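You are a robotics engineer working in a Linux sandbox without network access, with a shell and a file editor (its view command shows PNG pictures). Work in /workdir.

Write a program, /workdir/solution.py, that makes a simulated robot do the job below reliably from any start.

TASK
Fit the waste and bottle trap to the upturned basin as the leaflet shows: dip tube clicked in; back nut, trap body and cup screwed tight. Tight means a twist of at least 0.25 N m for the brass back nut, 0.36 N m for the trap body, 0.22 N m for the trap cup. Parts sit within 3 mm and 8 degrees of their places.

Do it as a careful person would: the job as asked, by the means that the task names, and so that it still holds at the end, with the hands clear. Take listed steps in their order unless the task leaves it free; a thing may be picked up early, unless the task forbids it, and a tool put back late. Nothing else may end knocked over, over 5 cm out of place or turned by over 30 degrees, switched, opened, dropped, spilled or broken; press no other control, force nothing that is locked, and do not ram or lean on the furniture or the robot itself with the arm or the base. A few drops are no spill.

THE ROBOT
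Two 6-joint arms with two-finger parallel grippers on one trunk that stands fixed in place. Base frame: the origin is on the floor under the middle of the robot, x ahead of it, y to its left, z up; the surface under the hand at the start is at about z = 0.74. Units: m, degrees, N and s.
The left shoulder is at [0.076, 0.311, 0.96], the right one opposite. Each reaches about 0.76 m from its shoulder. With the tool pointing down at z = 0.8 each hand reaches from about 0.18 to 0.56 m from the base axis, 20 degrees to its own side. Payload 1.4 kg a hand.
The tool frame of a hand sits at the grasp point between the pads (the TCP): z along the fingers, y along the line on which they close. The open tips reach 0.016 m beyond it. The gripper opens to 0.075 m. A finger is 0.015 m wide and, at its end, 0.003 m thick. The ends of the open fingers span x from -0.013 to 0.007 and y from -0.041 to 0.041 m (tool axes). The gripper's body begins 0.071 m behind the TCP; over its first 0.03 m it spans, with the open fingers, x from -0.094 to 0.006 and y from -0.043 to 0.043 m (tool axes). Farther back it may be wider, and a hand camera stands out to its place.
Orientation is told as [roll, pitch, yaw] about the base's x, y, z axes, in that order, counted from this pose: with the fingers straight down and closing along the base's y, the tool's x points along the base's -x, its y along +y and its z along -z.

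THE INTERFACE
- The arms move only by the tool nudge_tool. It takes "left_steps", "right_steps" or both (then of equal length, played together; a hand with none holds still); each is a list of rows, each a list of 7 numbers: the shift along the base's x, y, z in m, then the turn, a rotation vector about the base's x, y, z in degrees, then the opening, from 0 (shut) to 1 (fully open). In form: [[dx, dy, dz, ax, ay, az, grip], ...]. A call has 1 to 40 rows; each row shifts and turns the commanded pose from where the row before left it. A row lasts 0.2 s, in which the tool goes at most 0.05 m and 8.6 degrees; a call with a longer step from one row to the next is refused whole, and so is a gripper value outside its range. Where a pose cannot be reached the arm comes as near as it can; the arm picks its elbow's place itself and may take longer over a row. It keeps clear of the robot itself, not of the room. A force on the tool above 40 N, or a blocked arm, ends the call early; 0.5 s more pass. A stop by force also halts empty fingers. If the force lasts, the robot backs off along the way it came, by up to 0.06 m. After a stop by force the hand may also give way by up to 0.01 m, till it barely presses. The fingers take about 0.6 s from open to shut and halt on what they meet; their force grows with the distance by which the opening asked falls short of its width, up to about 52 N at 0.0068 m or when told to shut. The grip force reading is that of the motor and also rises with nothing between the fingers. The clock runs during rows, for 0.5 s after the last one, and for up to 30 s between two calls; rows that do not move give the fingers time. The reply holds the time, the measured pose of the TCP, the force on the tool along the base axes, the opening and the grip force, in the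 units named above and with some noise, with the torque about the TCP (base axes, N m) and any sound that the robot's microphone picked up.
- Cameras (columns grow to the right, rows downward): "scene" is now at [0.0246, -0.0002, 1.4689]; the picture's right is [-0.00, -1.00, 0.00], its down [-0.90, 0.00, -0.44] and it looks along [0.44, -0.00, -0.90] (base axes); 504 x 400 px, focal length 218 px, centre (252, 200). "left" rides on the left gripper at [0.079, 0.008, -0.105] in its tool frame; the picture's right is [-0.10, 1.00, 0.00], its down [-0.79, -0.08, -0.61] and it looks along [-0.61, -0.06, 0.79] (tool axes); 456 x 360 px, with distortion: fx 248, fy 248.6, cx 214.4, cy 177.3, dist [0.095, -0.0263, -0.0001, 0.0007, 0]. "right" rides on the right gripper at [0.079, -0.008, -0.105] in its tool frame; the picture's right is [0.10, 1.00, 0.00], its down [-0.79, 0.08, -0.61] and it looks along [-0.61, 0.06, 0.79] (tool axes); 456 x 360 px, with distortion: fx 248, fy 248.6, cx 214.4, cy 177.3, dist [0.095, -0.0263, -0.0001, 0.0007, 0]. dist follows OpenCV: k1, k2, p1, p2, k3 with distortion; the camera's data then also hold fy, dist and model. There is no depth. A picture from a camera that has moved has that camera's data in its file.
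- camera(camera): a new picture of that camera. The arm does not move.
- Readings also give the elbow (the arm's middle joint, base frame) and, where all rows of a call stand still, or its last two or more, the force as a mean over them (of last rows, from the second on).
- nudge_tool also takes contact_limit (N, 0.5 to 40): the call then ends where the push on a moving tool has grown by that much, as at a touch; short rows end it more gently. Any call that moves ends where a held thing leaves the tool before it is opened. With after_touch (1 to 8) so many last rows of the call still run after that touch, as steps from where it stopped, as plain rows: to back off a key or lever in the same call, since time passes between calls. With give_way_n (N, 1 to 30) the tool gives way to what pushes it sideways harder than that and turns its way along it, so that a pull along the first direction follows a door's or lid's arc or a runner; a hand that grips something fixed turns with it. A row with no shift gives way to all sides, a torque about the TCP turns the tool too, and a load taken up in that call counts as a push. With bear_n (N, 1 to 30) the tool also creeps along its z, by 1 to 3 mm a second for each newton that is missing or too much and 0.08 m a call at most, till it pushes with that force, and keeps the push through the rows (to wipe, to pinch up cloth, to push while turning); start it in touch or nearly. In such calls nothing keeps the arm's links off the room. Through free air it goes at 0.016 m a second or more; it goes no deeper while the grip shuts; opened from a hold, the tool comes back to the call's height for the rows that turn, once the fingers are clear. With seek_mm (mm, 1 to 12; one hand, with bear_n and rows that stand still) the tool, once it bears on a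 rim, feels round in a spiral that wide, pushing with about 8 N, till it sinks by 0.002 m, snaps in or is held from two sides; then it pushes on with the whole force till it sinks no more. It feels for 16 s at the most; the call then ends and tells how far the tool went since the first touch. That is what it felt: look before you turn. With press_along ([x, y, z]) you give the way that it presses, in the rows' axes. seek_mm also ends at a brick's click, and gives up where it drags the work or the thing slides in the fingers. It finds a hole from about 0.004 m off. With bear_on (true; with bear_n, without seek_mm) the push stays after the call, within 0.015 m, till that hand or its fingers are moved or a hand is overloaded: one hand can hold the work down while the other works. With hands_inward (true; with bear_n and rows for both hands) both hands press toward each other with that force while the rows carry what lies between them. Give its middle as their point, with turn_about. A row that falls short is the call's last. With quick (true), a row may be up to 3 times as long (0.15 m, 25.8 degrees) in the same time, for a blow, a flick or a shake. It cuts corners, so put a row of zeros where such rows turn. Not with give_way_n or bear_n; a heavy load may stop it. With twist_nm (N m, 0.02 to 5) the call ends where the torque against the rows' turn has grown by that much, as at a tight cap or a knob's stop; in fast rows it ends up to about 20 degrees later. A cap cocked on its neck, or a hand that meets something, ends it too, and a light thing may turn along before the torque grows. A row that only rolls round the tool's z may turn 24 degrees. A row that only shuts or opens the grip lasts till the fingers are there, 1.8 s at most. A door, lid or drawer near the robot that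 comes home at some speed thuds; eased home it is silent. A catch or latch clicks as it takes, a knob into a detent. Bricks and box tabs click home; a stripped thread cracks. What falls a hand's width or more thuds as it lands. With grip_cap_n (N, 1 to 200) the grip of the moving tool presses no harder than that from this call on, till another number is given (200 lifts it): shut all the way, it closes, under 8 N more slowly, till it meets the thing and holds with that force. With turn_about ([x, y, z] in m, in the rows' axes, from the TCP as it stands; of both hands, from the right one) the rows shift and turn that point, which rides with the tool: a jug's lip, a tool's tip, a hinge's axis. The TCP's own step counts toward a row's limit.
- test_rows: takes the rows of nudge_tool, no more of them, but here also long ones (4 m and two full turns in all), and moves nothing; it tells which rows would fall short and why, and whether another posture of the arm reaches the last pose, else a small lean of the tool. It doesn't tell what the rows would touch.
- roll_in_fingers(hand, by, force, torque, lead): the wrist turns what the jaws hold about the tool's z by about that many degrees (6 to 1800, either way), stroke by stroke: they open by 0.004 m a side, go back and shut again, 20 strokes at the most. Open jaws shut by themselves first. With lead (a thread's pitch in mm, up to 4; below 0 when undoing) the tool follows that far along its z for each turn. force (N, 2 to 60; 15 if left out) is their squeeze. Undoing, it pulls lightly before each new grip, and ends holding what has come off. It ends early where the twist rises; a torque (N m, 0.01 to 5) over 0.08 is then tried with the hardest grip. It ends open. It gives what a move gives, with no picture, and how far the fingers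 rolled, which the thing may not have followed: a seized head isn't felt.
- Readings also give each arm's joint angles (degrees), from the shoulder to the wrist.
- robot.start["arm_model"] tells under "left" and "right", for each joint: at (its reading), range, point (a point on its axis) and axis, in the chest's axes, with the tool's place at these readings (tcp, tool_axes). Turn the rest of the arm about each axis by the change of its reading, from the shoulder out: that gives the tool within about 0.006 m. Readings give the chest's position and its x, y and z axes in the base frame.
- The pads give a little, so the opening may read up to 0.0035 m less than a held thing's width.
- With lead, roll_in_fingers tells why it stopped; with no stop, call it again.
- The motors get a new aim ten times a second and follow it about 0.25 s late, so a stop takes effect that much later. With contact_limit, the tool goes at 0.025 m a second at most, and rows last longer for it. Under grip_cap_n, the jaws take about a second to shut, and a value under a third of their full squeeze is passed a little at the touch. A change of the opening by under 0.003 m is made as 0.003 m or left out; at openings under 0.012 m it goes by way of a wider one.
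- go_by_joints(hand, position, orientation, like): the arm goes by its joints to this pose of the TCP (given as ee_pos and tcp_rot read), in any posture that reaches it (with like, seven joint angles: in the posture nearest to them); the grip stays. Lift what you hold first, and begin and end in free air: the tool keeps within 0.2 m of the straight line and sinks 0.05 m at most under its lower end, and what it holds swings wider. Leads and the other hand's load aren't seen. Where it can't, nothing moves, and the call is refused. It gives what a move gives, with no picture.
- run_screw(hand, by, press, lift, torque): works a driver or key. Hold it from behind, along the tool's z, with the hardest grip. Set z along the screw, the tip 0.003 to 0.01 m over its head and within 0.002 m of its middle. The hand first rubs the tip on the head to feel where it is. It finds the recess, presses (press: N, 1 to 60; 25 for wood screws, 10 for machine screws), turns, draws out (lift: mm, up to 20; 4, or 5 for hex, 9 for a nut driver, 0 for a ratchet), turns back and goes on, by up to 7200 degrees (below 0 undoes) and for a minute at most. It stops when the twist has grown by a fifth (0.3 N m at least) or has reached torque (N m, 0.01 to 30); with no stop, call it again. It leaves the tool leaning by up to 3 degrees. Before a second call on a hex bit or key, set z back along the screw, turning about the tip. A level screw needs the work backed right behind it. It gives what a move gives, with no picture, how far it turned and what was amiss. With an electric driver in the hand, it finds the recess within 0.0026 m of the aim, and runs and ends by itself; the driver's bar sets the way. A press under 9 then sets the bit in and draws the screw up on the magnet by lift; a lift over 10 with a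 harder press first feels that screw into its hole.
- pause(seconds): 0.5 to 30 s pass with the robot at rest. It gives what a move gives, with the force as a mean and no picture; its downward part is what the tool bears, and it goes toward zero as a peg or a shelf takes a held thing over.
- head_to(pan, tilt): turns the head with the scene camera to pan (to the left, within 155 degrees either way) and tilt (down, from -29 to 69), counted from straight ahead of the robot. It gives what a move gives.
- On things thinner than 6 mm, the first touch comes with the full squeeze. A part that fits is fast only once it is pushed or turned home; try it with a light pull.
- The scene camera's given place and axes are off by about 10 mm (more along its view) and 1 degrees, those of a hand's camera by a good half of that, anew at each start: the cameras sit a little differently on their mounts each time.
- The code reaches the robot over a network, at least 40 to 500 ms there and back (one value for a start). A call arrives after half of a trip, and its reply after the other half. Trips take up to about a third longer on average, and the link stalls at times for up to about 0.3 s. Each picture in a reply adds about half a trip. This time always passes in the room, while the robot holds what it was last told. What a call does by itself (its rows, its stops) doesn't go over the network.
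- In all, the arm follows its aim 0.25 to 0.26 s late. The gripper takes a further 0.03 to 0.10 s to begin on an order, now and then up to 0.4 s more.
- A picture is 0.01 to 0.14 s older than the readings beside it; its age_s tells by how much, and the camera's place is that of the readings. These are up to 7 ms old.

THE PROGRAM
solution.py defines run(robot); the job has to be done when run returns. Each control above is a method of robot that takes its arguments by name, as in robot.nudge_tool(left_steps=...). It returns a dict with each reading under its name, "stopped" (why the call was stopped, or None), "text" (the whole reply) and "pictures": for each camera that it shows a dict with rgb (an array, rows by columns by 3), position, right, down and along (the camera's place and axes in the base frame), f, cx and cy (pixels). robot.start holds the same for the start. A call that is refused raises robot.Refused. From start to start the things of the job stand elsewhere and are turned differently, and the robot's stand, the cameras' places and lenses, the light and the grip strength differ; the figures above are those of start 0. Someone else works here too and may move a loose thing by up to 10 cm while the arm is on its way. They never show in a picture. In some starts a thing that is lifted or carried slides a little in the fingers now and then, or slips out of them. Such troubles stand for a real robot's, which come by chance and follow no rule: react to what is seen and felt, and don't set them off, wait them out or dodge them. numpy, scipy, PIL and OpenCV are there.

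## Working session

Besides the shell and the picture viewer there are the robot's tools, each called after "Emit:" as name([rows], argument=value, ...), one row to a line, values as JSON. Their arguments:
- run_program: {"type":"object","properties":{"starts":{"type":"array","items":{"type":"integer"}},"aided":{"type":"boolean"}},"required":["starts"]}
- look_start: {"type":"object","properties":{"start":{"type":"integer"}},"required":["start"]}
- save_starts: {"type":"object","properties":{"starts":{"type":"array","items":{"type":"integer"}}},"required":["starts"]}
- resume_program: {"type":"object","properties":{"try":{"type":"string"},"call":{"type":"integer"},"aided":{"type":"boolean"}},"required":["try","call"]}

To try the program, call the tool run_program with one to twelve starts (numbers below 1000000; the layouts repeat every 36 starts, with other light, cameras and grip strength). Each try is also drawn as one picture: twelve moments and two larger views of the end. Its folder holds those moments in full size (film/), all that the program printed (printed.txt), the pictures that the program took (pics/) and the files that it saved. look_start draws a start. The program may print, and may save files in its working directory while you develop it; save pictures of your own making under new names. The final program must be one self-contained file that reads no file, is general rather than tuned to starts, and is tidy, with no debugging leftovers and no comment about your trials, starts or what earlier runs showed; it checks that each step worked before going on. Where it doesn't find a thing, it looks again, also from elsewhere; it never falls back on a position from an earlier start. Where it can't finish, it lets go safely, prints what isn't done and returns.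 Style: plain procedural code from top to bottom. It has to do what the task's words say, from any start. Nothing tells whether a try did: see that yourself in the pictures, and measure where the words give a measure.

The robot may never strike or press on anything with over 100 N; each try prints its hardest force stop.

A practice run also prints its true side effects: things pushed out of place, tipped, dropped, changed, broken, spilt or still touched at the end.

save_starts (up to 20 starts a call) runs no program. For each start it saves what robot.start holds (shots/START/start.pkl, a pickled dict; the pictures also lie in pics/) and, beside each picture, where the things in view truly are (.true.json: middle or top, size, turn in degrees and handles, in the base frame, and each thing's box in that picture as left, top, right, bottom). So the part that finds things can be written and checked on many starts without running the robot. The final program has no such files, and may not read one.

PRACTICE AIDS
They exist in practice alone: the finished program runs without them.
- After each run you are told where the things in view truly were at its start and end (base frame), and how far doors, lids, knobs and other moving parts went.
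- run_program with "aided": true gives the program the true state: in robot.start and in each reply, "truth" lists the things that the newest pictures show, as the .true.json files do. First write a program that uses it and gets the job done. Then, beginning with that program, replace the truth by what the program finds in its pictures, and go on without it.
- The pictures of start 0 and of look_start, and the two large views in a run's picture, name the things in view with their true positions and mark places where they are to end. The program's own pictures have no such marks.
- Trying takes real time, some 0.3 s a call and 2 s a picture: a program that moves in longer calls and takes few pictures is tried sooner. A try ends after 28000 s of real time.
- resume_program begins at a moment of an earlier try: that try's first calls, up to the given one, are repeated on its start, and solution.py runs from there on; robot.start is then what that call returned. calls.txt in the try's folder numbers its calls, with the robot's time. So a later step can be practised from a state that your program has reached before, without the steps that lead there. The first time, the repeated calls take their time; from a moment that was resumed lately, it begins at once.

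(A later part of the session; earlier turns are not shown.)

Emit:
run_program(starts=[0,22,34,4,44,45,48,49,57,63,67,71], aided=true)

```text
start 0: the program ran to its end; ended at 106 s after 38 calls; force stops 0; side effects: none; picture: runs/085_start0/film.png
truly, at the start (base frame, m): upturned steel basin middle [0.422, 0.043, 0.806], turned -89.0 degrees; thick rubber washer middle [0.347, 0.449, 0.757], turned -87.0 degrees; grey overflow collar middle [0.349, -0.194, 0.75], turned 37.0 degrees; thick rubber washer middle [0.356, 0.269, 0.757], turned -87.0 degrees; white plastic washer middle [0.351, 0.359, 0.755], turned -87.0 degrees; small red washer middle [0.446, 0.313, 0.755], turned -87.0 degrees; blue sealing ring middle [0.441, 0.413, 0.756], turned -87.0 degrees; brass back nut middle [0.208, -0.005, 0.745], turned -32.0 degrees; trap body middle [0.466, -0.178, 0.766], turned -84.0 degrees; grey dip tube middle [0.359, -0.393, 0.756], turned -20.0 degrees; trap cup middle [0.473, -0.427, 0.764], turned -47.0 degrees; washer board middle [0.397, 0.361, 0.747], turned -87.0 degrees
truly, at the end (base frame, m): upturned steel basin middle [0.422, 0.043, 0.806], turned -89.0 degrees; thick rubber washer middle [0.347, 0.449, 0.757], turned -87.0 degrees; grey overflow collar middle [0.349, -0.194, 0.75], turned 37.0 degrees; thick rubber washer middle [0.356, 0.269, 0.757], turned -87.0 degrees; white plastic washer middle [0.351, 0.359, 0.755], turned -87.0 degrees; small red washer middle [0.446, 0.313, 0.755], turned -87.0 degrees; brass back nut middle [0.208, -0.005, 0.745], turned -32.0 degrees; trap body middle [0.466, -0.178, 0.766], turned -84.0 degrees; grey dip tube middle [0.359, -0.393, 0.756], turned -20.0 degrees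; trap cup middle [0.473, -0.427, 0.764], turned -47.0 degrees; washer board middle [0.397, 0.361, 0.747], turned -87.0 degrees; blue taped plastic pipe middle [0.368, -0.565, 0.792], turned -90.0 degrees; red taped copper pipe middle [0.368, -0.615, 0.792], turned -90.0 degrees; long copper pipe middle [0.432, -0.565, 0.804], turned -90.0 degrees; grey blanking plug middle [0.368, -0.665, 0.769], turned -90.0 degrees; trap leaflet middle [0.744, 0.229, 0.873], turned -93.0 degrees

start 22: the program ran to its end; ended at 99 s after 38 calls; force stops 0; side effects: none; picture: runs/085_start22/film.png
truly, at the start (base frame, m): upturned steel basin middle [0.355, 0.149, 0.806], turned -85.0 degrees; thick rubber washer middle [0.294, 0.542, 0.757], turned -85.0 degrees; grey overflow collar middle [0.434, -0.111, 0.75], turned 18.0 degrees; thick rubber washer middle [0.309, 0.362, 0.757], turned -85.0 degrees; white plastic washer middle [0.302, 0.452, 0.755], turned -85.0 degrees; small red washer middle [0.398, 0.41, 0.755], turned -85.0 degrees; blue sealing ring middle [0.389, 0.509, 0.756], turned -85.0 degrees; brass back nut middle [0.256, -0.305, 0.745], turned 40.0 degrees; trap body middle [0.578, -0.056, 0.766], turned 0.0 degrees; grey dip tube middle [0.371, -0.301, 0.756], turned -44.0 degrees; trap cup middle [0.686, -0.18, 0.764], turned -152.0 degrees; blue taped plastic pipe middle [0.368, -0.465, 0.792], turned -90.0 degrees; long copper pipe middle [0.432, -0.465, 0.804], turned -90.0 degrees; red taped copper pipe middle [0.368, -0.515, 0.792], turned -90.0 degrees; long plastic pipe middle [0.432, -0.515, 0.804], turned -90.0 degrees; grey blanking plug middle [0.368, -0.565, 0.769], turned -90.0 degrees
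truly, at the end (base frame, m): upturned steel basin middle [0.355, 0.149, 0.806], turned -85.0 degrees; thick rubber washer middle [0.294, 0.542, 0.757], turned -85.0 degrees; grey overflow collar middle [0.434, -0.111, 0.75], turned 18.0 degrees; thick rubber washer middle [0.309, 0.362, 0.757], turned -85.0 degrees; white plastic washer middle [0.302, 0.452, 0.755], turned -85.0 degrees; small red washer middle [0.398, 0.41, 0.755], turned -85.0 degrees; blue sealing ring middle [0.389, 0.509, 0.756], turned -85.0 degrees; brass back nut middle [0.256, -0.305, 0.745], turned 40.0 degrees; trap body middle [0.578, -0.056, 0.766], turned 0.0 degrees; grey dip tube middle [0.371, -0.301, 0.756], turned -44.0 degrees; trap cup middle [0.686, -0.18, 0.764], turned -152.0 degrees; washer board middle [0.347, 0.456, 0.747], turned -85.0 degrees; red taped copper pipe middle [0.368, -0.515, 0.792], turned -90.0 degrees; blue taped plastic pipe middle [0.368, -0.465, 0.792], turned -90.0 degrees; grey blanking plug middle [0.368, -0.565, 0.769], turned -90.0 degrees; long plastic pipe middle [0.432, -0.515, 0.804], turned -90.0 degrees

start 34: the program ran to its end; ended at 102 s after 36 calls; force stops 0; side effects: none; picture: runs/085_start34/film.png
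truly, at the start (base frame, m): upturned steel basin middle [0.402, -0.057, 0.806], turned -99.0 degrees; thick rubber washer middle [0.452, 0.378, 0.757], turned -113.0 degrees; grey overflow collar middle [0.656, -0.202, 0.75], turned 160.0 degrees; thick rubber washer middle [0.382, 0.212, 0.757], turned -113.0 degrees; white plastic washer middle [0.417, 0.295, 0.755], turned -113.0 degrees; small red washer middle [0.483, 0.213, 0.755], turned -113.0 degrees; blue sealing ring middle [0.521, 0.305, 0.756], turned -113.0 degrees; brass back nut middle [0.241, -0.281, 0.745], turned -114.0 degrees; trap body middle [0.535, -0.398, 0.766], turned -3.0 degrees; grey dip tube middle [0.433, -0.285, 0.756], turned -149.0 degrees; trap cup middle [0.267, -0.377, 0.764], turned 104.0 degrees; washer board middle [0.46, 0.277, 0.747], turned -113.0 degrees; thread tape spool middle [0.35, 0.72, 0.748], turned -90.0 degrees
truly, at the end (base frame, m): upturned steel basin middle [0.402, -0.057, 0.806], turned -99.0 degrees; thick rubber washer middle [0.452, 0.378, 0.757], turned -113.0 degrees; grey overflow collar middle [0.656, -0.202, 0.75], turned 160.0 degrees; thick rubber washer middle [0.382, 0.212, 0.757], turned -113.0 degrees; white plastic washer middle [0.417, 0.295, 0.755], turned -113.0 degrees; small red washer middle [0.483, 0.213, 0.755], turned -113.0 degrees; blue sealing ring middle [0.521, 0.305, 0.756], turned -113.0 degrees; brass back nut middle [0.241, -0.281, 0.745], turned -114.0 degrees; trap body middle [0.535, -0.398, 0.766], turned -3.0 degrees; grey dip tube middle [0.433, -0.285, 0.756], turned -149.0 degrees; trap cup middle [0.267, -0.377, 0.764], turned 104.0 degrees; washer board middle [0.46, 0.277, 0.747], turned -113.0 degrees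; trap leaflet middle [0.74, 0.204, 0.873], turned -89.0 degrees; blue taped plastic pipe middle [0.368, -0.665, 0.792], turned -90.0 degrees; red taped copper pipe middle [0.368, -0.715, 0.792], turned -90.0 degrees; long copper pipe middle [0.432, -0.665, 0.804], turned -90.0 degrees

start 4: the program ran to its end; ended at 96 s after 37 calls; force stops 0; side effects: none; picture: runs/085_start4/film.png
truly, at the start (base frame, m): upturned steel basin middle [0.62, -0.152, 0.806], turned -14.0 degrees; thick rubber washer middle [0.351, 0.461, 0.757], turned -115.0 degrees; grey overflow collar middle [0.351, -0.443, 0.75], turned 47.0 degrees; thick rubber washer middle [0.273, 0.298, 0.757], turned -115.0 degrees; white plastic washer middle [0.312, 0.38, 0.755], turned -115.0 degrees; small red washer middle [0.373, 0.295, 0.755], turned -115.0 degrees; blue sealing ring middle [0.416, 0.385, 0.756], turned -115.0 degrees; brass back nut middle [0.257, -0.334, 0.745], turned 80.0 degrees; trap body middle [0.506, -0.396, 0.766], turned 105.0 degrees; grey dip tube middle [0.372, -0.111, 0.756], turned 60.0 degrees; trap cup middle [0.234, -0.114, 0.764], turned 76.0 degrees; washer board middle [0.353, 0.36, 0.747], turned -115.0 degrees; blue taped plastic pipe middle [0.368, -0.565, 0.792], turned -90.0 degrees; long copper pipe middle [0.432, -0.565, 0.804], turned -90.0 degrees; trap leaflet middle [0.646, 0.316, 0.873], turned -89.0 degrees; red taped copper pipe middle [0.368, -0.615, 0.792], turned -90.0 degrees
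truly, at the end (base frame, m): upturned steel basin middle [0.62, -0.152, 0.806], turned -14.0 degrees; thick rubber washer middle [0.351, 0.461, 0.757], turned -115.0 degrees; grey overflow collar middle [0.351, -0.443, 0.75], turned 47.0 degrees; thick rubber washer middle [0.273, 0.298, 0.757], turned -115.0 degrees; white plastic washer middle [0.312, 0.38, 0.755], turned -115.0 degrees; small red washer middle [0.373, 0.295, 0.755], turned -115.0 degrees; blue sealing ring middle [0.416, 0.385, 0.756], turned -115.0 degrees; brass back nut middle [0.257, -0.334, 0.745], turned 80.0 degrees; trap body middle [0.506, -0.396, 0.766], turned 105.0 degrees; grey dip tube middle [0.372, -0.111, 0.756], turned 60.0 degrees; washer board middle [0.353, 0.36, 0.747], turned -115.0 degrees; trap leaflet middle [0.646, 0.316, 0.873], turned -89.0 degrees

start 44: the program ran to its end; ended at 117 s after 36 calls; force stops 0; side effects: none; picture: runs/085_start44/film.png
truly, at the start (base frame, m): upturned steel basin middle [0.416, -0.033, 0.806], turned 93.0 degrees; thick rubber washer middle [0.362, 0.402, 0.757], turned -122.0 degrees; grey overflow collar middle [0.611, -0.182, 0.75], turned -84.0 degrees; thick rubber washer middle [0.266, 0.249, 0.757], turned -122.0 degrees; white plastic washer middle [0.314, 0.326, 0.755], turned -122.0 degrees; small red washer middle [0.366, 0.234, 0.755], turned -122.0 degrees; blue sealing ring middle [0.419, 0.319, 0.756], turned -122.0 degrees; brass back nut middle [0.222, -0.205, 0.745], turned 19.0 degrees; trap body middle [0.247, -0.35, 0.766], turned -142.0 degrees; grey dip tube middle [0.307, -0.509, 0.756], turned 141.0 degrees; trap cup middle [0.503, -0.404, 0.764], turned 37.0 degrees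; washer board middle [0.353, 0.301, 0.747], turned -122.0 degrees
truly, at the end (base frame, m): upturned steel basin middle [0.416, -0.033, 0.806], turned 93.0 degrees; thick rubber washer middle [0.362, 0.402, 0.757], turned -122.0 degrees; grey overflow collar middle [0.611, -0.182, 0.75], turned -84.0 degrees; thick rubber washer middle [0.266, 0.249, 0.757], turned -122.0 degrees; white plastic washer middle [0.314, 0.326, 0.755], turned -122.0 degrees; small red washer middle [0.366, 0.234, 0.755], turned -122.0 degrees; blue sealing ring middle [0.419, 0.319, 0.756], turned -122.0 degrees; brass back nut middle [0.222, -0.205, 0.745], turned 19.0 degrees; trap body middle [0.247, -0.35, 0.766], turned -142.0 degrees; grey dip tube middle [0.307, -0.509, 0.756], turned 141.0 degrees; trap cup middle [0.503, -0.404, 0.764], turned 37.0 degrees; washer board middle [0.353, 0.301, 0.747], turned -122.0 degrees; blue taped plastic pipe middle [0.368, -0.615, 0.792], turned -90.0 degrees; red taped copper pipe middle [0.368, -0.665, 0.792], turned -90.0 degrees; long copper pipe middle [0.432, -0.615, 0.804], turned -90.0 degrees; long plastic pipe middle [0.432, -0.665, 0.804], turned -90.0 degrees

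start 45: the program ran to its end; ended at 103 s after 38 calls; force stops 0; side effects: none; picture: runs/085_start45/film.png
truly, at the start (base frame, m): upturned steel basin middle [0.43, 0.09, 0.806], turned -90.0 degrees; thick rubber washer middle [0.361, 0.51, 0.757], turned -112.0 degrees; grey overflow collar middle [0.231, -0.063, 0.75], turned -73.0 degrees; thick rubber washer middle [0.294, 0.343, 0.757], turned -112.0 degrees; white plastic washer middle [0.328, 0.427, 0.755], turned -112.0 degrees; small red washer middle [0.394, 0.346, 0.755], turned -112.0 degrees; blue sealing ring middle [0.432, 0.439, 0.756], turned -112.0 degrees; brass back nut middle [0.305, -0.263, 0.745], turned -67.0 degrees; trap body middle [0.441, -0.166, 0.766], turned -44.0 degrees; grey dip tube middle [0.583, -0.237, 0.756], turned 93.0 degrees; trap cup middle [0.639, -0.027, 0.764], turned 130.0 degrees; washer board middle [0.37, 0.41, 0.747], turned -112.0 degrees
truly, at the end (base frame, m): upturned steel basin middle [0.43, 0.09, 0.806], turned -90.0 degrees; thick rubber washer middle [0.361, 0.51, 0.757], turned -112.0 degrees; grey overflow collar middle [0.231, -0.063, 0.75], turned -73.0 degrees; thick rubber washer middle [0.294, 0.343, 0.757], turned -112.0 degrees; white plastic washer middle [0.328, 0.427, 0.755], turned -112.0 degrees; small red washer middle [0.394, 0.346, 0.755], turned -112.0 degrees; blue sealing ring middle [0.432, 0.439, 0.756], turned -112.0 degrees; brass back nut middle [0.305, -0.263, 0.745], turned -67.0 degrees; trap body middle [0.441, -0.166, 0.766], turned -44.0 degrees; grey dip tube middle [0.583, -0.237, 0.756], turned 93.0 degrees; trap cup middle [0.639, -0.027, 0.764], turned 130.0 degrees; washer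 board middle [0.37, 0.41, 0.747], turned -112.0 degrees; blue taped plastic pipe middle [0.368, -0.515, 0.792], turned -90.0 degrees; red taped copper pipe middle [0.368, -0.565, 0.792], turned -90.0 degrees; grey blanking plug middle [0.368, -0.615, 0.769], turned -90.0 degrees; long copper pipe middle [0.432, -0.515, 0.804], turned -90.0 degrees

start 48: the program ran to its end; ended at 114 s after 40 calls; force stops 0; side effects: none; picture: runs/085_start48/film.png
truly, at the start (base frame, m): upturned steel basin middle [0.471, 0.047, 0.806], turned -91.0 degrees; thick rubber washer middle [0.485, 0.479, 0.757], turned -125.0 degrees; grey overflow collar middle [0.362, -0.313, 0.75], turned -155.0 degrees; thick rubber washer middle [0.383, 0.331, 0.757], turned -125.0 degrees; white plastic washer middle [0.434, 0.405, 0.755], turned -125.0 degrees; blue sealing ring middle [0.538, 0.394, 0.756], turned -125.0 degrees; brass back nut middle [0.552, -0.231, 0.745], turned -140.0 degrees; trap body middle [0.271, 0.102, 0.766], turned -99.0 degrees; grey dip tube middle [0.688, -0.299, 0.756], turned -11.0 degrees; trap cup middle [0.436, -0.175, 0.764], turned 101.0 degrees; blue taped plastic pipe middle [0.418, -0.565, 0.792], turned -90.0 degrees; red taped copper pipe middle [0.418, -0.615, 0.792], turned -90.0 degrees; long plastic pipe middle [0.482, -0.615, 0.804], turned -90.0 degrees; grey blanking plug middle [0.418, -0.665, 0.769], turned -90.0 degrees; pipe stand middle [0.45, -0.64, 0.753], turned -90.0 degrees; washer board middle [0.472, 0.379, 0.747], turned -125.0 degrees
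truly, at the end (base frame, m): upturned steel basin middle [0.471, 0.047, 0.806], turned -91.0 degrees; thick rubber washer middle [0.485, 0.479, 0.757], turned -125.0 degrees; grey overflow collar middle [0.362, -0.313, 0.75], turned -155.0 degrees; thick rubber washer middle [0.383, 0.331, 0.757], turned -125.0 degrees; white plastic washer middle [0.434, 0.405, 0.755], turned -125.0 degrees; small red washer middle [0.481, 0.311, 0.755], turned -125.0 degrees; blue sealing ring middle [0.538, 0.394, 0.756], turned -125.0 degrees; brass back nut middle [0.552, -0.231, 0.745], turned -140.0 degrees; trap body middle [0.271, 0.102, 0.766], turned -99.0 degrees; grey dip tube middle [0.688, -0.299, 0.756], turned -11.0 degrees; trap cup middle [0.436, -0.175, 0.764], turned 101.0 degrees; washer board middle [0.472, 0.379, 0.747], turned -125.0 degrees; blue taped plastic pipe middle [0.418, -0.565, 0.792], turned -90.0 degrees; red taped copper pipe middle [0.418, -0.615, 0.792], turned -90.0 degrees; long copper pipe middle [0.482, -0.565, 0.804], turned -90.0 degrees; grey blanking plug middle [0.418, -0.665, 0.769], turned -90.0 degrees

start 49: the program ran to its end; ended at 100 s after 36 calls; force stops 0; side effects: none; picture: runs/085_start49/film.png
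truly, at the start (base frame, m): upturned steel basin middle [0.466, 0.077, 0.806], turned -90.0 degrees; thick rubber washer middle [0.398, 0.525, 0.757], turned -97.0 degrees; grey overflow collar middle [0.761, -0.136, 0.75], turned 5.0 degrees; thick rubber washer middle [0.375, 0.347, 0.757], turned -97.0 degrees; white plastic washer middle [0.386, 0.436, 0.755], turned -97.0 degrees; small red washer middle [0.472, 0.375, 0.755], turned -97.0 degrees; blue sealing ring middle [0.484, 0.474, 0.756], turned -97.0 degrees; brass back nut middle [0.512, -0.286, 0.745], turned 165.0 degrees; trap body middle [0.532, -0.166, 0.766], turned 165.0 degrees; grey dip tube middle [0.267, -0.191, 0.756], turned 25.0 degrees; trap cup middle [0.448, -0.381, 0.764], turned 148.0 degrees; washer board middle [0.432, 0.43, 0.747], turned -97.0 degrees; trap leaflet middle [0.719, 0.352, 0.873], turned -88.0 degrees
truly, at the end (base frame, m): upturned steel basin middle [0.466, 0.077, 0.806], turned -90.0 degrees; thick rubber washer middle [0.398, 0.525, 0.757], turned -97.0 degrees; grey overflow collar middle [0.761, -0.136, 0.75], turned 5.0 degrees; thick rubber washer middle [0.375, 0.347, 0.757], turned -97.0 degrees; white plastic washer middle [0.386, 0.436, 0.755], turned -97.0 degrees; small red washer middle [0.472, 0.375, 0.755], turned -97.0 degrees; blue sealing ring middle [0.484, 0.474, 0.756], turned -97.0 degrees; brass back nut middle [0.512, -0.286, 0.745], turned 165.0 degrees; trap body middle [0.532, -0.166, 0.766], turned 165.0 degrees; grey dip tube middle [0.267, -0.191, 0.756], turned 25.0 degrees; trap cup middle [0.448, -0.381, 0.764], turned 148.0 degrees; washer board middle [0.432, 0.43, 0.747], turned -97.0 degrees; trap leaflet middle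 [0.719, 0.352, 0.873], turned -88.0 degrees; blue taped plastic pipe middle [0.418, -0.515, 0.792], turned -90.0 degrees; red taped copper pipe middle [0.418, -0.565, 0.792], turned -90.0 degrees; grey blanking plug middle [0.418, -0.615, 0.769], turned -90.0 degrees

start 57: the program ran to its end; ended at 103 s after 38 calls; force stops 0; side effects: none; picture: runs/085_start57/film.png
truly, at the start (base frame, m): upturned steel basin middle [0.48, 0.09, 0.806], turned -90.0 degrees; thick rubber washer middle [0.39, 0.529, 0.757], turned -109.0 degrees; grey overflow collar middle [0.286, 0.205, 0.75], turned 29.0 degrees; thick rubber washer middle [0.331, 0.358, 0.757], turned -109.0 degrees; white plastic washer middle [0.36, 0.443, 0.755], turned -109.0 degrees; small red washer middle [0.431, 0.366, 0.755], turned -109.0 degrees; blue sealing ring middle [0.464, 0.461, 0.756], turned -109.0 degrees; brass back nut middle [0.321, -0.317, 0.745], turned -107.0 degrees; trap body middle [0.738, -0.055, 0.766], turned 67.0 degrees; grey dip tube middle [0.501, -0.374, 0.756], turned 74.0 degrees; trap cup middle [0.641, -0.2, 0.764], turned 163.0 degrees; blue taped plastic pipe middle [0.418, -0.515, 0.792], turned -90.0 degrees; red taped copper pipe middle [0.418, -0.565, 0.792], turned -90.0 degrees; long plastic pipe middle [0.482, -0.565, 0.804], turned -90.0 degrees; grey blanking plug middle [0.418, -0.615, 0.769], turned -90.0 degrees; pipe stand middle [0.45, -0.59, 0.753], turned -90.0 degrees
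truly, at the end (base frame, m): upturned steel basin middle [0.48, 0.09, 0.806], turned -90.0 degrees; thick rubber washer middle [0.39, 0.529, 0.757], turned -109.0 degrees; grey overflow collar middle [0.286, 0.205, 0.75], turned 29.0 degrees; thick rubber washer middle [0.331, 0.358, 0.757], turned -109.0 degrees; white plastic washer middle [0.36, 0.443, 0.755], turned -109.0 degrees; small red washer middle [0.431, 0.366, 0.755], turned -109.0 degrees; blue sealing ring middle [0.464, 0.461, 0.756], turned -109.0 degrees; brass back nut middle [0.321, -0.317, 0.745], turned -107.0 degrees; trap body middle [0.738, -0.055, 0.766], turned 67.0 degrees; grey dip tube middle [0.501, -0.374, 0.756], turned 74.0 degrees; trap cup middle [0.641, -0.2, 0.764], turned 163.0 degrees; washer board middle [0.404, 0.428, 0.747], turned -109.0 degrees; blue taped plastic pipe middle [0.418, -0.515, 0.792], turned -90.0 degrees; red taped copper pipe middle [0.418, -0.565, 0.792], turned -90.0 degrees; grey blanking plug middle [0.418, -0.615, 0.769], turned -90.0 degrees; long copper pipe middle [0.482, -0.515, 0.804], turned -90.0 degrees

start 63: the program ran to its end; ended at 120 s after 40 calls; force stops 0; side effects: none; picture: runs/085_start63/film.png
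truly, at the start (base frame, m): upturned steel basin middle [0.486, 0.032, 0.806], turned -18.0 degrees; thick rubber washer middle [0.369, 0.461, 0.757], turned -96.0 degrees; grey overflow collar middle [0.348, -0.212, 0.75], turned 174.0 degrees; thick rubber washer middle [0.35, 0.282, 0.757], turned -96.0 degrees; white plastic washer middle [0.359, 0.372, 0.755], turned -96.0 degrees; small red washer middle [0.445, 0.312, 0.755], turned -96.0 degrees; blue sealing ring middle [0.456, 0.412, 0.756], turned -96.0 degrees; brass back nut middle [0.349, -0.389, 0.745], turned -37.0 degrees; trap body middle [0.491, -0.367, 0.766], turned 37.0 degrees; grey dip tube middle [0.537, -0.185, 0.756], turned -113.0 degrees; trap cup middle [0.714, -0.222, 0.764], turned -173.0 degrees; blue taped plastic pipe middle [0.468, -0.565, 0.792], turned -90.0 degrees; long copper pipe middle [0.532, -0.565, 0.804], turned -90.0 degrees; washer board middle [0.405, 0.367, 0.747], turned -96.0 degrees; grey blanking plug middle [0.468, -0.665, 0.769], turned -90.0 degrees; long plastic pipe middle [0.532, -0.615, 0.804], turned -90.0 degrees
truly, at the end (base frame, m): upturned steel basin middle [0.486, 0.032, 0.806], turned -18.0 degrees; thick rubber washer middle [0.369, 0.461, 0.757], turned -96.0 degrees; grey overflow collar middle [0.348, -0.212, 0.75], turned 174.0 degrees; thick rubber washer middle [0.35, 0.282, 0.757], turned -96.0 degrees; white plastic washer middle [0.359, 0.372, 0.755], turned -96.0 degrees; small red washer middle [0.445, 0.312, 0.755], turned -96.0 degrees; blue sealing ring middle [0.456, 0.412, 0.756], turned -96.0 degrees; brass back nut middle [0.349, -0.389, 0.745], turned -37.0 degrees; trap body middle [0.491, -0.367, 0.766], turned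 37.0 degrees; grey dip tube middle [0.537, -0.185, 0.756], turned -113.0 degrees; trap cup middle [0.714, -0.222, 0.764], turned -173.0 degrees; washer board middle [0.405, 0.367, 0.747], turned -96.0 degrees; blue taped plastic pipe middle [0.468, -0.565, 0.792], turned -90.0 degrees; red taped copper pipe middle [0.468, -0.615, 0.792], turned -90.0 degrees; trap leaflet middle [0.791, 0.271, 0.873], turned -97.0 degrees; grey blanking plug middle [0.468, -0.665, 0.769], turned -90.0 degrees

start 67: the program ran to its end; ended at 98 s after 36 calls; force stops 0; side effects: none; picture: runs/085_start67/film.png
truly, at the start (base frame, m): upturned steel basin middle [0.421, 0.083, 0.806], turned -92.0 degrees; thick rubber washer middle [0.361, 0.501, 0.757], turned -68.0 degrees; grey overflow collar middle [0.277, -0.355, 0.75], turned -9.0 degrees; thick rubber washer middle [0.428, 0.335, 0.757], turned -68.0 degrees; white plastic washer middle [0.395, 0.418, 0.755], turned -68.0 degrees; small red washer middle [0.499, 0.406, 0.755], turned -68.0 degrees; blue sealing ring middle [0.461, 0.499, 0.756], turned -68.0 degrees; brass back nut middle [0.654, -0.046, 0.745], turned -68.0 degrees; trap body middle [0.382, -0.285, 0.766], turned 81.0 degrees; grey dip tube middle [0.27, -0.236, 0.756], turned -107.0 degrees; trap cup middle [0.568, -0.186, 0.764], turned -47.0 degrees; washer board middle [0.437, 0.435, 0.747], turned -68.0 degrees
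truly, at the end (base frame, m): upturned steel basin middle [0.421, 0.083, 0.806], turned -92.0 degrees; thick rubber washer middle [0.361, 0.501, 0.757], turned -68.0 degrees; grey overflow collar middle [0.277, -0.355, 0.75], turned -9.0 degrees; thick rubber washer middle [0.428, 0.335, 0.757], turned -68.0 degrees; white plastic washer middle [0.395, 0.418, 0.755], turned -68.0 degrees; small red washer middle [0.499, 0.406, 0.755], turned -68.0 degrees; blue sealing ring middle [0.461, 0.499, 0.756], turned -68.0 degrees; brass back nut middle [0.654, -0.046, 0.745], turned -68.0 degrees; trap body middle [0.382, -0.285, 0.766], turned 81.0 degrees; grey dip tube middle [0.27, -0.236, 0.756], turned -107.0 degrees; trap cup middle [0.568, -0.186, 0.764], turned -47.0 degrees; washer board middle [0.437, 0.435, 0.747], turned -68.0 degrees; trap leaflet middle [0.717, 0.236, 0.873], turned -96.0 degrees; blue taped plastic pipe middle [0.368, -0.515, 0.792], turned -90.0 degrees; red taped copper pipe middle [0.368, -0.565, 0.792], turned -90.0 degrees; grey blanking plug middle [0.368, -0.615, 0.769], turned -90.0 degrees

start 71: the program ran to its end; ended at 105 s after 35 calls; force stops 0; side effects: none; picture: runs/085_start71/film.png
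truly, at the start (base frame, m): upturned steel basin middle [0.364, -0.079, 0.806], turned -177.0 degrees; thick rubber washer middle [0.33, 0.306, 0.757], turned -86.0 degrees; grey overflow collar middle [0.258, -0.29, 0.75], turned 87.0 degrees; thick rubber washer middle [0.343, 0.127, 0.757], turned -86.0 degrees; white plastic washer middle [0.336, 0.216, 0.755], turned -86.0 degrees; small red washer middle [0.432, 0.173, 0.755], turned -86.0 degrees; blue sealing ring middle [0.424, 0.273, 0.756], turned -86.0 degrees; brass back nut middle [0.276, -0.501, 0.745], turned -49.0 degrees; trap body middle [0.306, -0.385, 0.766], turned 179.0 degrees; grey dip tube middle [0.429, -0.564, 0.756], turned -142.0 degrees; trap cup middle [0.456, -0.352, 0.764], turned -154.0 degrees; washer board middle [0.382, 0.22, 0.747], turned -86.0 degrees; blue taped plastic pipe middle [0.368, -0.665, 0.792], turned -90.0 degrees
truly, at the end (base frame, m): upturned steel basin middle [0.364, -0.079, 0.806], turned -177.0 degrees; thick rubber washer middle [0.33, 0.306, 0.757], turned -86.0 degrees; grey overflow collar middle [0.258, -0.29, 0.75], turned 87.0 degrees; thick rubber washer middle [0.343, 0.127, 0.757], turned -86.0 degrees; white plastic washer middle [0.336, 0.216, 0.755], turned -86.0 degrees; small red washer middle [0.432, 0.173, 0.755], turned -86.0 degrees; blue sealing ring middle [0.424, 0.273, 0.756], turned -86.0 degrees; brass back nut middle [0.276, -0.501, 0.745], turned -49.0 degrees; trap body middle [0.306, -0.385, 0.766], turned 179.0 degrees; grey dip tube middle [0.429, -0.564, 0.756], turned -142.0 degrees; trap cup middle [0.456, -0.352, 0.764], turned -154.0 degrees; washer board middle [0.382, 0.22, 0.747], turned -86.0 degrees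; trap leaflet middle [0.683, 0.125, 0.873], turned -88.0 degrees; thread tape spool middle [0.35, 0.72, 0.748], turned -90.0 degrees
```

```bash
cd /workdir; tail -5 runs/085_start0/log.txt | cut -c1-250; cat src/s5_grasp.py
```

```text
 plan first rubber left cost 0/0 tilt 15 hd -49
  seen 15 first rubber 0.83 1.00 raw z 754.3 lean 2.3 [347.6 267.1 753.7] {off -8 -2 -0 y-87/-57}
 plan first rubber left cost 1/1 tilt 15 hd -51
  seen 16 first rubber 0.82 1.00 raw z 754.3 lean 0.8 [348.0 270.0 754.1] {off -8 1 0 y-87/-57}
EXC TypeError("can't multiply sequence by non-int of type 'numpy.bool'") fit_part:2386 try_part:2364 take:1814 pick:1735 sight:1238
# ---------------------------------------------------------------- choosing a grasp

ACROSS = dict(rubber=0.059, white=0.059, red=0.04, blue=0.06, collar=0.058, nut=0.053, body=0.052, tube=0.032, cup=0.06)
SQUEEZED = dict(rubber=0.046, red=0.024, blue=0.0361)  # soft rings are held by pressing them oval
PAST_RAILS = 0.029  # fingers that reach down beside the rails shut no farther
FORCE = dict.fromkeys(ACROSS, 15) | dict(nut=20, body=30, tube=30, cup=30)
# heights over a part's foot: of the pinch, and of the fingertips with the best choice first
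PINCH = dict(rubber=0.003, white=0.0015, red=0.0015, blue=0.002, collar=0.012, nut=0.0075, body=0.066, tube=0.066, cup=0.028)
TIPS = dict(rubber=(-0.005, -0.002, 0.001), white=(-0.005, -0.002, 0.0005), red=(-0.005, -0.002, 0.0005), blue=(-0.005, -0.0025),
            collar=(0.005,), nut=(0.003,), body=(0.0607,), tube=(0.058,), cup=(0.018, 0.025))
# heights of a part's foot: on its seat, and level with the top of what is fitted before it
SEAT = {'first rubber': 0.81, 'collar': 0.816, 'second rubber': 0.836, 'white': 0.8418, 'nut': 0.8445, 'red': 0.8693,
        'body': 0.8595, 'tube': 0.876, 'blue': 0.9178, 'cup': 0.921}
TOP = dict.fromkeys(SEAT, WASTE_TOP) | dict(tube=0.93, blue=0.956, cup=0.956)
STEP = dict.fromkeys(list(SEAT)[:4], 0.856) | dict(tube=0.8875, blue=0.93)  # where the fit gets close
HEADING = 20  # degrees from the arm's bearing at which parts are set on the waste
BLADE_EDGE = np.array([(x, 0, z) for z in np.arange(16, -17, -2)
                       for x in (7, np.interp(z, [-16, -8, 0, 8, 16], [-29, -24, -19, -12, -6]))]) / 1000


def pinch_pose(name, foot, heading, tilt, tips):
    """Tool poses round an upright part, with the fingertips that far above its foot."""
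    R, t = tilted(heading, tilt), np.radians(tilt) + 0 * np.asarray(heading)
    x = 0.0055 * np.sin(t)
    z = (0.0165 * np.cos(t) + 0.0068 * abs(np.sin(t)) - PINCH[name] + tips - x * np.sin(t)) / np.cos(t)
    return foot + UP * PINCH[name] - apply(R, np.stack([x, 0 * x, z], -1)), R


def upright_grasps(name, c, A):
    """Tool poses, the width they close on, their style, their cost, and the part's pose as it goes with them."""
    headings = np.arange(30, 360, 60) if name == 'nut' else np.arange(0, 360, 10)
    heading, tilt, choice, short = combine(headings, [*range(-40, 51, 5), 53, 56, 59, 62], range(len(TIPS[name])), (0, 0.006, 0.01))
    p, R = pinch_pose(name, -short[:, None] * yawed(heading)[..., 0], heading, tilt, np.take(TIPS[name], choice.astype(int)))
    turned = A @ yawed(heading * (not SYMMETRY[name]))
    return (c + p @ A.T, A @ R, np.full(len(p), ACROSS[name]), tilt + 1000 * choice, 4 * choice + 1500 * short,
            np.tile(c, (len(p), 1)), turned)


def overturned_grasps(name, c, A):
    """Like upright_grasps, for a part that is upside down. They close along its x, so that it can be laid on its side."""
    c, A = overturned(name, c, A)
    heading, tilt = combine(dict(nut=range(30, 360, 60), body=(90, 270)).get(name, range(0, 360, 10)), [*range(-40, 51, 5), 53])
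    p, R = pinch_pose(name, np.zeros(3), heading, tilt, TIPS[name][0])
    turned = A @ yawed((heading - np.copysign(90, tilt)) * (name != 'body')) * [1, -1, -1]
    return (c + p @ A.T, A @ R, np.full(len(p), ACROSS[name] + 0.006 * (name == 'nut')), tilt + 1000 * heading * (name == 'body'),
            0 * tilt, np.tile(c + A[:, 2] * HEIGHT[name], (len(p), 1)), turned)


def end_grasps(c, A, end, inward, across, length):
    """Like upright_grasps, for one end of a part on its side: the fingers lean toward the part and roll round it."""
    lean, roll, flip = combine([0, 15, 30, 40, 50, 58], range(-48, 49, 12), (0, 1))
    inward = unit(at_height(inward, 0))
    R = tilted(yaw_of(inward) + 180 * flip, lean * (1 - 2 * flip))
    edge = BLADE_EDGE @ np.swapaxes(R, 1, 2)
    rise = -0.008 - edge[..., 2].min(1)
    reach = np.where(edge[..., 2] + rise[:, None] < 0.014, edge @ inward, -1).max(1)
    rolled = turn(np.radians(roll)[:, None] * inward)
    p = end + apply(rolled, rise[:, None] * UP + (length - reach)[:, None] * inward)
    return (p, rolled @ R, np.full(len(p), across), lean + 100 * flip + 1e6 * (end @ [1, 2, 0]), (roll / 15) ** 2 + abs(lean - 40) / 20 + flip / 10,
            np.tile(c, (len(p), 1)), np.tile(A, (len(p), 1, 1)))


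def part_ends(name, c, A):
    """The ends by which a part on its side can be taken; the first one lets it be stood up."""
    axis, top = A[:, 2], c + A[:, 2] * HEIGHT[name]
    if name == 'body':
        return [(c, A, top, -axis, 0.052, 0.0105), (c, A, c, axis, 0.054, 0.017),
                (c, A, c + A @ [0.058, 0, 0.039] + UP * 0.002, -A[:, 0], 0.035, 0.02)]
    other_way = [(top, A * [-1, 1, -1], c, axis, ACROSS[name], 0.028)] if name == 'tube' else []
    return [(c, A, top, -axis, ACROSS[name], 0.028), *other_way]


def lying_grasps(name, c, A):
    return [np.concatenate(v) for v in zip(*[end_grasps(*end) for end in part_ends(name, c, A)])]


def opening_for(across):
    return min(OPEN, across + 0.017)


def posture_cost(hand, p, R, rises=(0, 0.045)):
    """Grows near the joints' limits, and as the arm is stretched: it then has little reach left, and feels forces badly."""
    free = np.min([ease(hand, p + UP * rise, R) for rise in rises], 0)
    elbow = np.degrees(np.min([solve(hand, p + UP * rise, R)[..., 2] for rise in rises], 0))
    return np.where(free > 1, 0.5 * (10 - free).clip(0) + ((55 - elbow).clip(0) / 6) ** 2, np.inf)


def room_cost(hand, key, p, R, across):
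    """What it costs in lack of room to have the open and the shut fingers at these poses."""
    qs, cost = solve(hand, p, R), np.zeros(len(p))
    for size in np.unique(across):
        these = across == size
        near, ground = room(hand, qs[these], hand_points(opening_for(size)))
        shut = hand_points(max(SQUEEZED.get(kind(key), size - 0.002), PAST_RAILS + 0.002))
        ground = np.minimum(ground, gap_to_ground(in_room(shut[shut[:, 3] == 0], p[these], R[these])).min(1))
        arm = np.min(np.add(room(hand, qs[these], shut[shut[:, 3] > 0], [key]), [[0], [0.012]]), 0)
        cost[these] = 2000 * (0.005 - near).clip(0) + 8000 * (-0.004 - near).clip(0) + 3000 * (0.002 - ground).clip(0) + 500 * (0.024 - arm).clip(0)
    return cost


def grasps(hand, key):
    """The best grasp of each style by which a hand can take a part where it is."""
    name, (c, A) = kind(key), S['things'][key]
    options = (lying_grasps if is_lying(name, A) else overturned_grasps if is_overturned(name, A) else upright_grasps)(name, c, A)
    cost = options[4] + posture_cost(hand, *options[:2])
    p, R, across, style, _, c, A, cost = [v[np.isfinite(cost)] for v in (*options, cost)]
    if not len(p):
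        return []
    cost += room_cost(hand, key, p, R, across) + 0.01 * abs(wrap(heading_of(R) - bearing(hand, p)))
    eye = p + R @ S['mount'][hand][0] + UP * 0.045
    cost += 8 * (gap_to_plate(eye[:, None] + (c - eye)[:, None] * np.linspace(0, 0.6, 13)[:, None]).min(1) < 0.008)
    for failed in S['failed']:
        cost += 6 * (np.einsum('nij,ij->n', R, failed) > 2.9)
    best = [np.flatnonzero(style == s)[cost[style == s].argmin()] for s in np.unique(style)]
    return [dict(hand=hand, cost=cost[i], across=across[i], part=(c[i], A[i]), hold=((c[i] - p[i]) @ R[i], R[i].T @ A[i]))
            for i in best]


def tool_at(hold, c, A):
    """The tool pose at which a part that is held like this has the pose (c, A)."""
    R = A @ hold[1].T
    return c - R @ hold[0], R


def tool_over(hold, foot, heading):
    """The tool pose with this heading at which the held part stands upright at foot."""
    up = hold[1][:, 2]
    R = tilted(heading, np.degrees(np.arctan2(-up[0], -up[2])))
    R = turn(np.cross(R @ up, UP)) @ R
    return foot - R @ hold[0], R


def fitting_cost(hand, key, hold):
    """How awkward it is to set a part on the waste when it is held like this."""
    axis = S['things']['waste'][0]
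    p, R = tool_over(hold, at_height(axis, SEAT[key]), bearing(hand, axis) + HEADING + np.array([10, 0, -20]))
    tilt = np.degrees(np.arctan2(-hold[1][0, 2], -hold[1][2, 2]))
    awkward = ((tilt - 15) / 10) ** 2 + 3 * max(0, tilt - 50) * (key in THREAD_START)
    return awkward + 2 * posture_cost(hand, p, R, (0, TOP[key] + 0.04 - SEAT[key])).max()


def best_tilts(key):
    """For each hand, the cost and the tilt of the grasp that would suit the waste best."""
    name, best = kind(key), {}
    for hand in SIDE:
        holds = [(tilt, *pinch_pose(name, np.zeros(3), 0, tilt, TIPS[name][0])) for tilt in range(0, 56, 5)]
        best[hand] = min((fitting_cost(hand, key, (-p @ R, R.T)), tilt) for tilt, p, R in holds)
    return best


def free_spots(key):
    """Places where a part can be put down, and how much each lacks in room."""
    X = GRID[::5, ::5].reshape(-1, 3)
    c, A = S['board']
    gap = np.min([gap_to_things(X + UP * 0.005, [key]), on_grid(S['edge'], X) + 0.015,
                  np.linalg.norm((abs((X - c) @ A)[:, :2] - BOARD).clip(0), axis=1)], 0)
    wanted = 0.095 if kind(key) in ('body', 'collar', 'tube') else 0.075
    return X[gap > wanted - 0.035], 250 * (wanted - gap[gap > wanted - 0.035]).clip(0)


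def spread(spots, cost, count):
    """The cheapest spots that are not too near each other, with their costs."""
    cost, chosen = cost.copy(), []
    while np.isfinite(cost).any() and len(chosen) < count:
        chosen.append((spots[cost.argmin()], cost.min()))
        cost[apart(spots, chosen[-1][0]) < 0.05] = np.inf
    return chosen


def destinations(key):
    """Poses on the table from which a part would be easy to go on with, and their costs."""
    name, (c, A), (spots, cost) = kind(key), S['things'][key], free_spots(key)
    cost, Y = cost + 4 * apart(spots, c), yawed(np.arange(0, 360, 15))
    onward = np.min([awkward + posture_cost(hand, *pinch_pose(name, spots, bearing(hand, spots), tilt, TIPS[name][-1]))
                     + 20 * abs(apart(spots, SHOULDER[hand]) - 0.33 - 0.003 * tilt)
                     for hand, (awkward, tilt) in best_tilts(key).items()], 0)
    drop = UP * max(0, 0.001 - TIPS[name][0])
    poses = [(spot + drop, A1, total) for spot, total in spread(spots, cost + onward.clip(0, 60), 40) for A1 in Y]
    if name == 'nut':  # let go steeply on its edge, it falls on its flange
        poses += [(spot + UP * 0.054, A1 @ turn([np.radians(66), 0, 0]), total + 25)
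                  for spot, total in spread(spots, cost + onward.clip(0, 60) / 2, 20) for A1 in Y]
    if is_overturned(name, A):
        for hand, shoulder in SHOULDER.items():  # from here it can be tipped toward the robot
            poses += [(*overturned(name, spot, A1), total + 50 + abs(wrap(yaw_of(A1[:, 1]) - bearing(hand, spot))) / 3)
                      for spot, total in spread(spots, cost + 100 * abs(apart(spots, shoulder) - 0.48), 6) for A1 in Y]
    if name in DROOP:
        c0, A0 = lying_at(name, np.zeros(3), 0)
        p0, R0, _, _, usual, _, _ = end_grasps(*part_ends(name, c0, A0)[0])
        p0, R0 = p0[usual.argmin()], R0[usual.argmin()]
        reach = np.min([abs(apart(spots, shoulder) - 0.45) for shoulder in SHOULDER.values()], 0)
        for spot, total in spread(spots, cost + 40 * reach, 20):
            spot = at_height(spot, 0)
            onward = np.min([posture_cost(hand, spot + Y @ p0, Y @ R0) + abs(wrap(heading_of(Y @ R0) - bearing(hand, spot))) / 10
                             for hand in SIDE], 0)
            poses += zip(spot + Y @ c0, Y @ A0, total + onward + 25)
    return [np.array(v) for v in zip(*poses)]


def plan_shift(key, options):
    """The best of these grasps for moving a part to a better place, with that place: (cost, grasp, c, A)."""
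    poses, moves = destinations(key), []
    for grasp in sorted(options, key=lambda g: g['cost'])[:80] if poses else ():
        hand, (c, A, cost) = grasp['hand'], poses
        if moves and grasp['cost'] + cost.min() > min(move[0] for move in moves):
            break
        p, R = tool_at(grasp['hold'], c, A)
        cost = cost + posture_cost(hand, p, R) + 100 * (R[:, 2, 2] + 0.5).clip(0) + 0.01 * abs(wrap(heading_of(R) - bearing(hand, p)))
        best = np.argsort(cost)[:40]
        best = best[np.isfinite(cost[best])]
        if len(best):
            parked = S['things'].pop(key)
            total = grasp['cost'] + cost[best] + room_cost(hand, key, p[best], R[best], np.full(len(best), grasp['across']))
            S['things'][key] = parked
            moves.append((total.min(), grasp, c[best[total.argmin()]], A[best[total.argmin()]]))
    return min(moves, key=lambda move: move[0], default=(np.inf, None, None, None))


def plan_move(key, shunned):
    """How to take a part, and where to put it down first if it can't go straight to the waste. shunned: extra cost by hand."""
    options = [dict(grasp, cost=grasp['cost'] + shunned[hand]) for hand in SIDE for grasp in grasps(hand, key)]
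    fallen = is_lying(kind(key), S['things'][key][1]) or is_overturned(kind(key), S['things'][key][1])
    direct = [(g['cost'] + fitting_cost(g['hand'], key, g['hold']), g) for g in options if not fallen]
    cost, grasp = min(direct, key=lambda d: d[0], default=(np.inf, None))
    place = None
    if cost > 15 and not (kind(key) in ('rubber', 'blue') and apart(S['things'][key][0], on_axis(0)) < 0.02):
        shifted = plan_shift(key, options)
        if shifted[0] + 15 < cost:
            cost, grasp, *place = shifted
    if cost > 150:
        return None, None
    R = tool_at(grasp['hold'], *grasp['part'])[1]  # dev
    say(' plan', key, grasp['hand'], 'cost %.0f/%.0f tilt %.0f hd %.0f' % (cost, grasp['cost'], lean_of(R[:, 2]) * np.sign(-R[2, 0]), wrap(heading_of(R) - bearing(grasp['hand'], grasp['part'][0]))), *(['->', mm(place[0][:2]), 'lying' if is_lying(kind(key), place[1]) else 'up'] if place else []))  # dev
    return grasp, place
```

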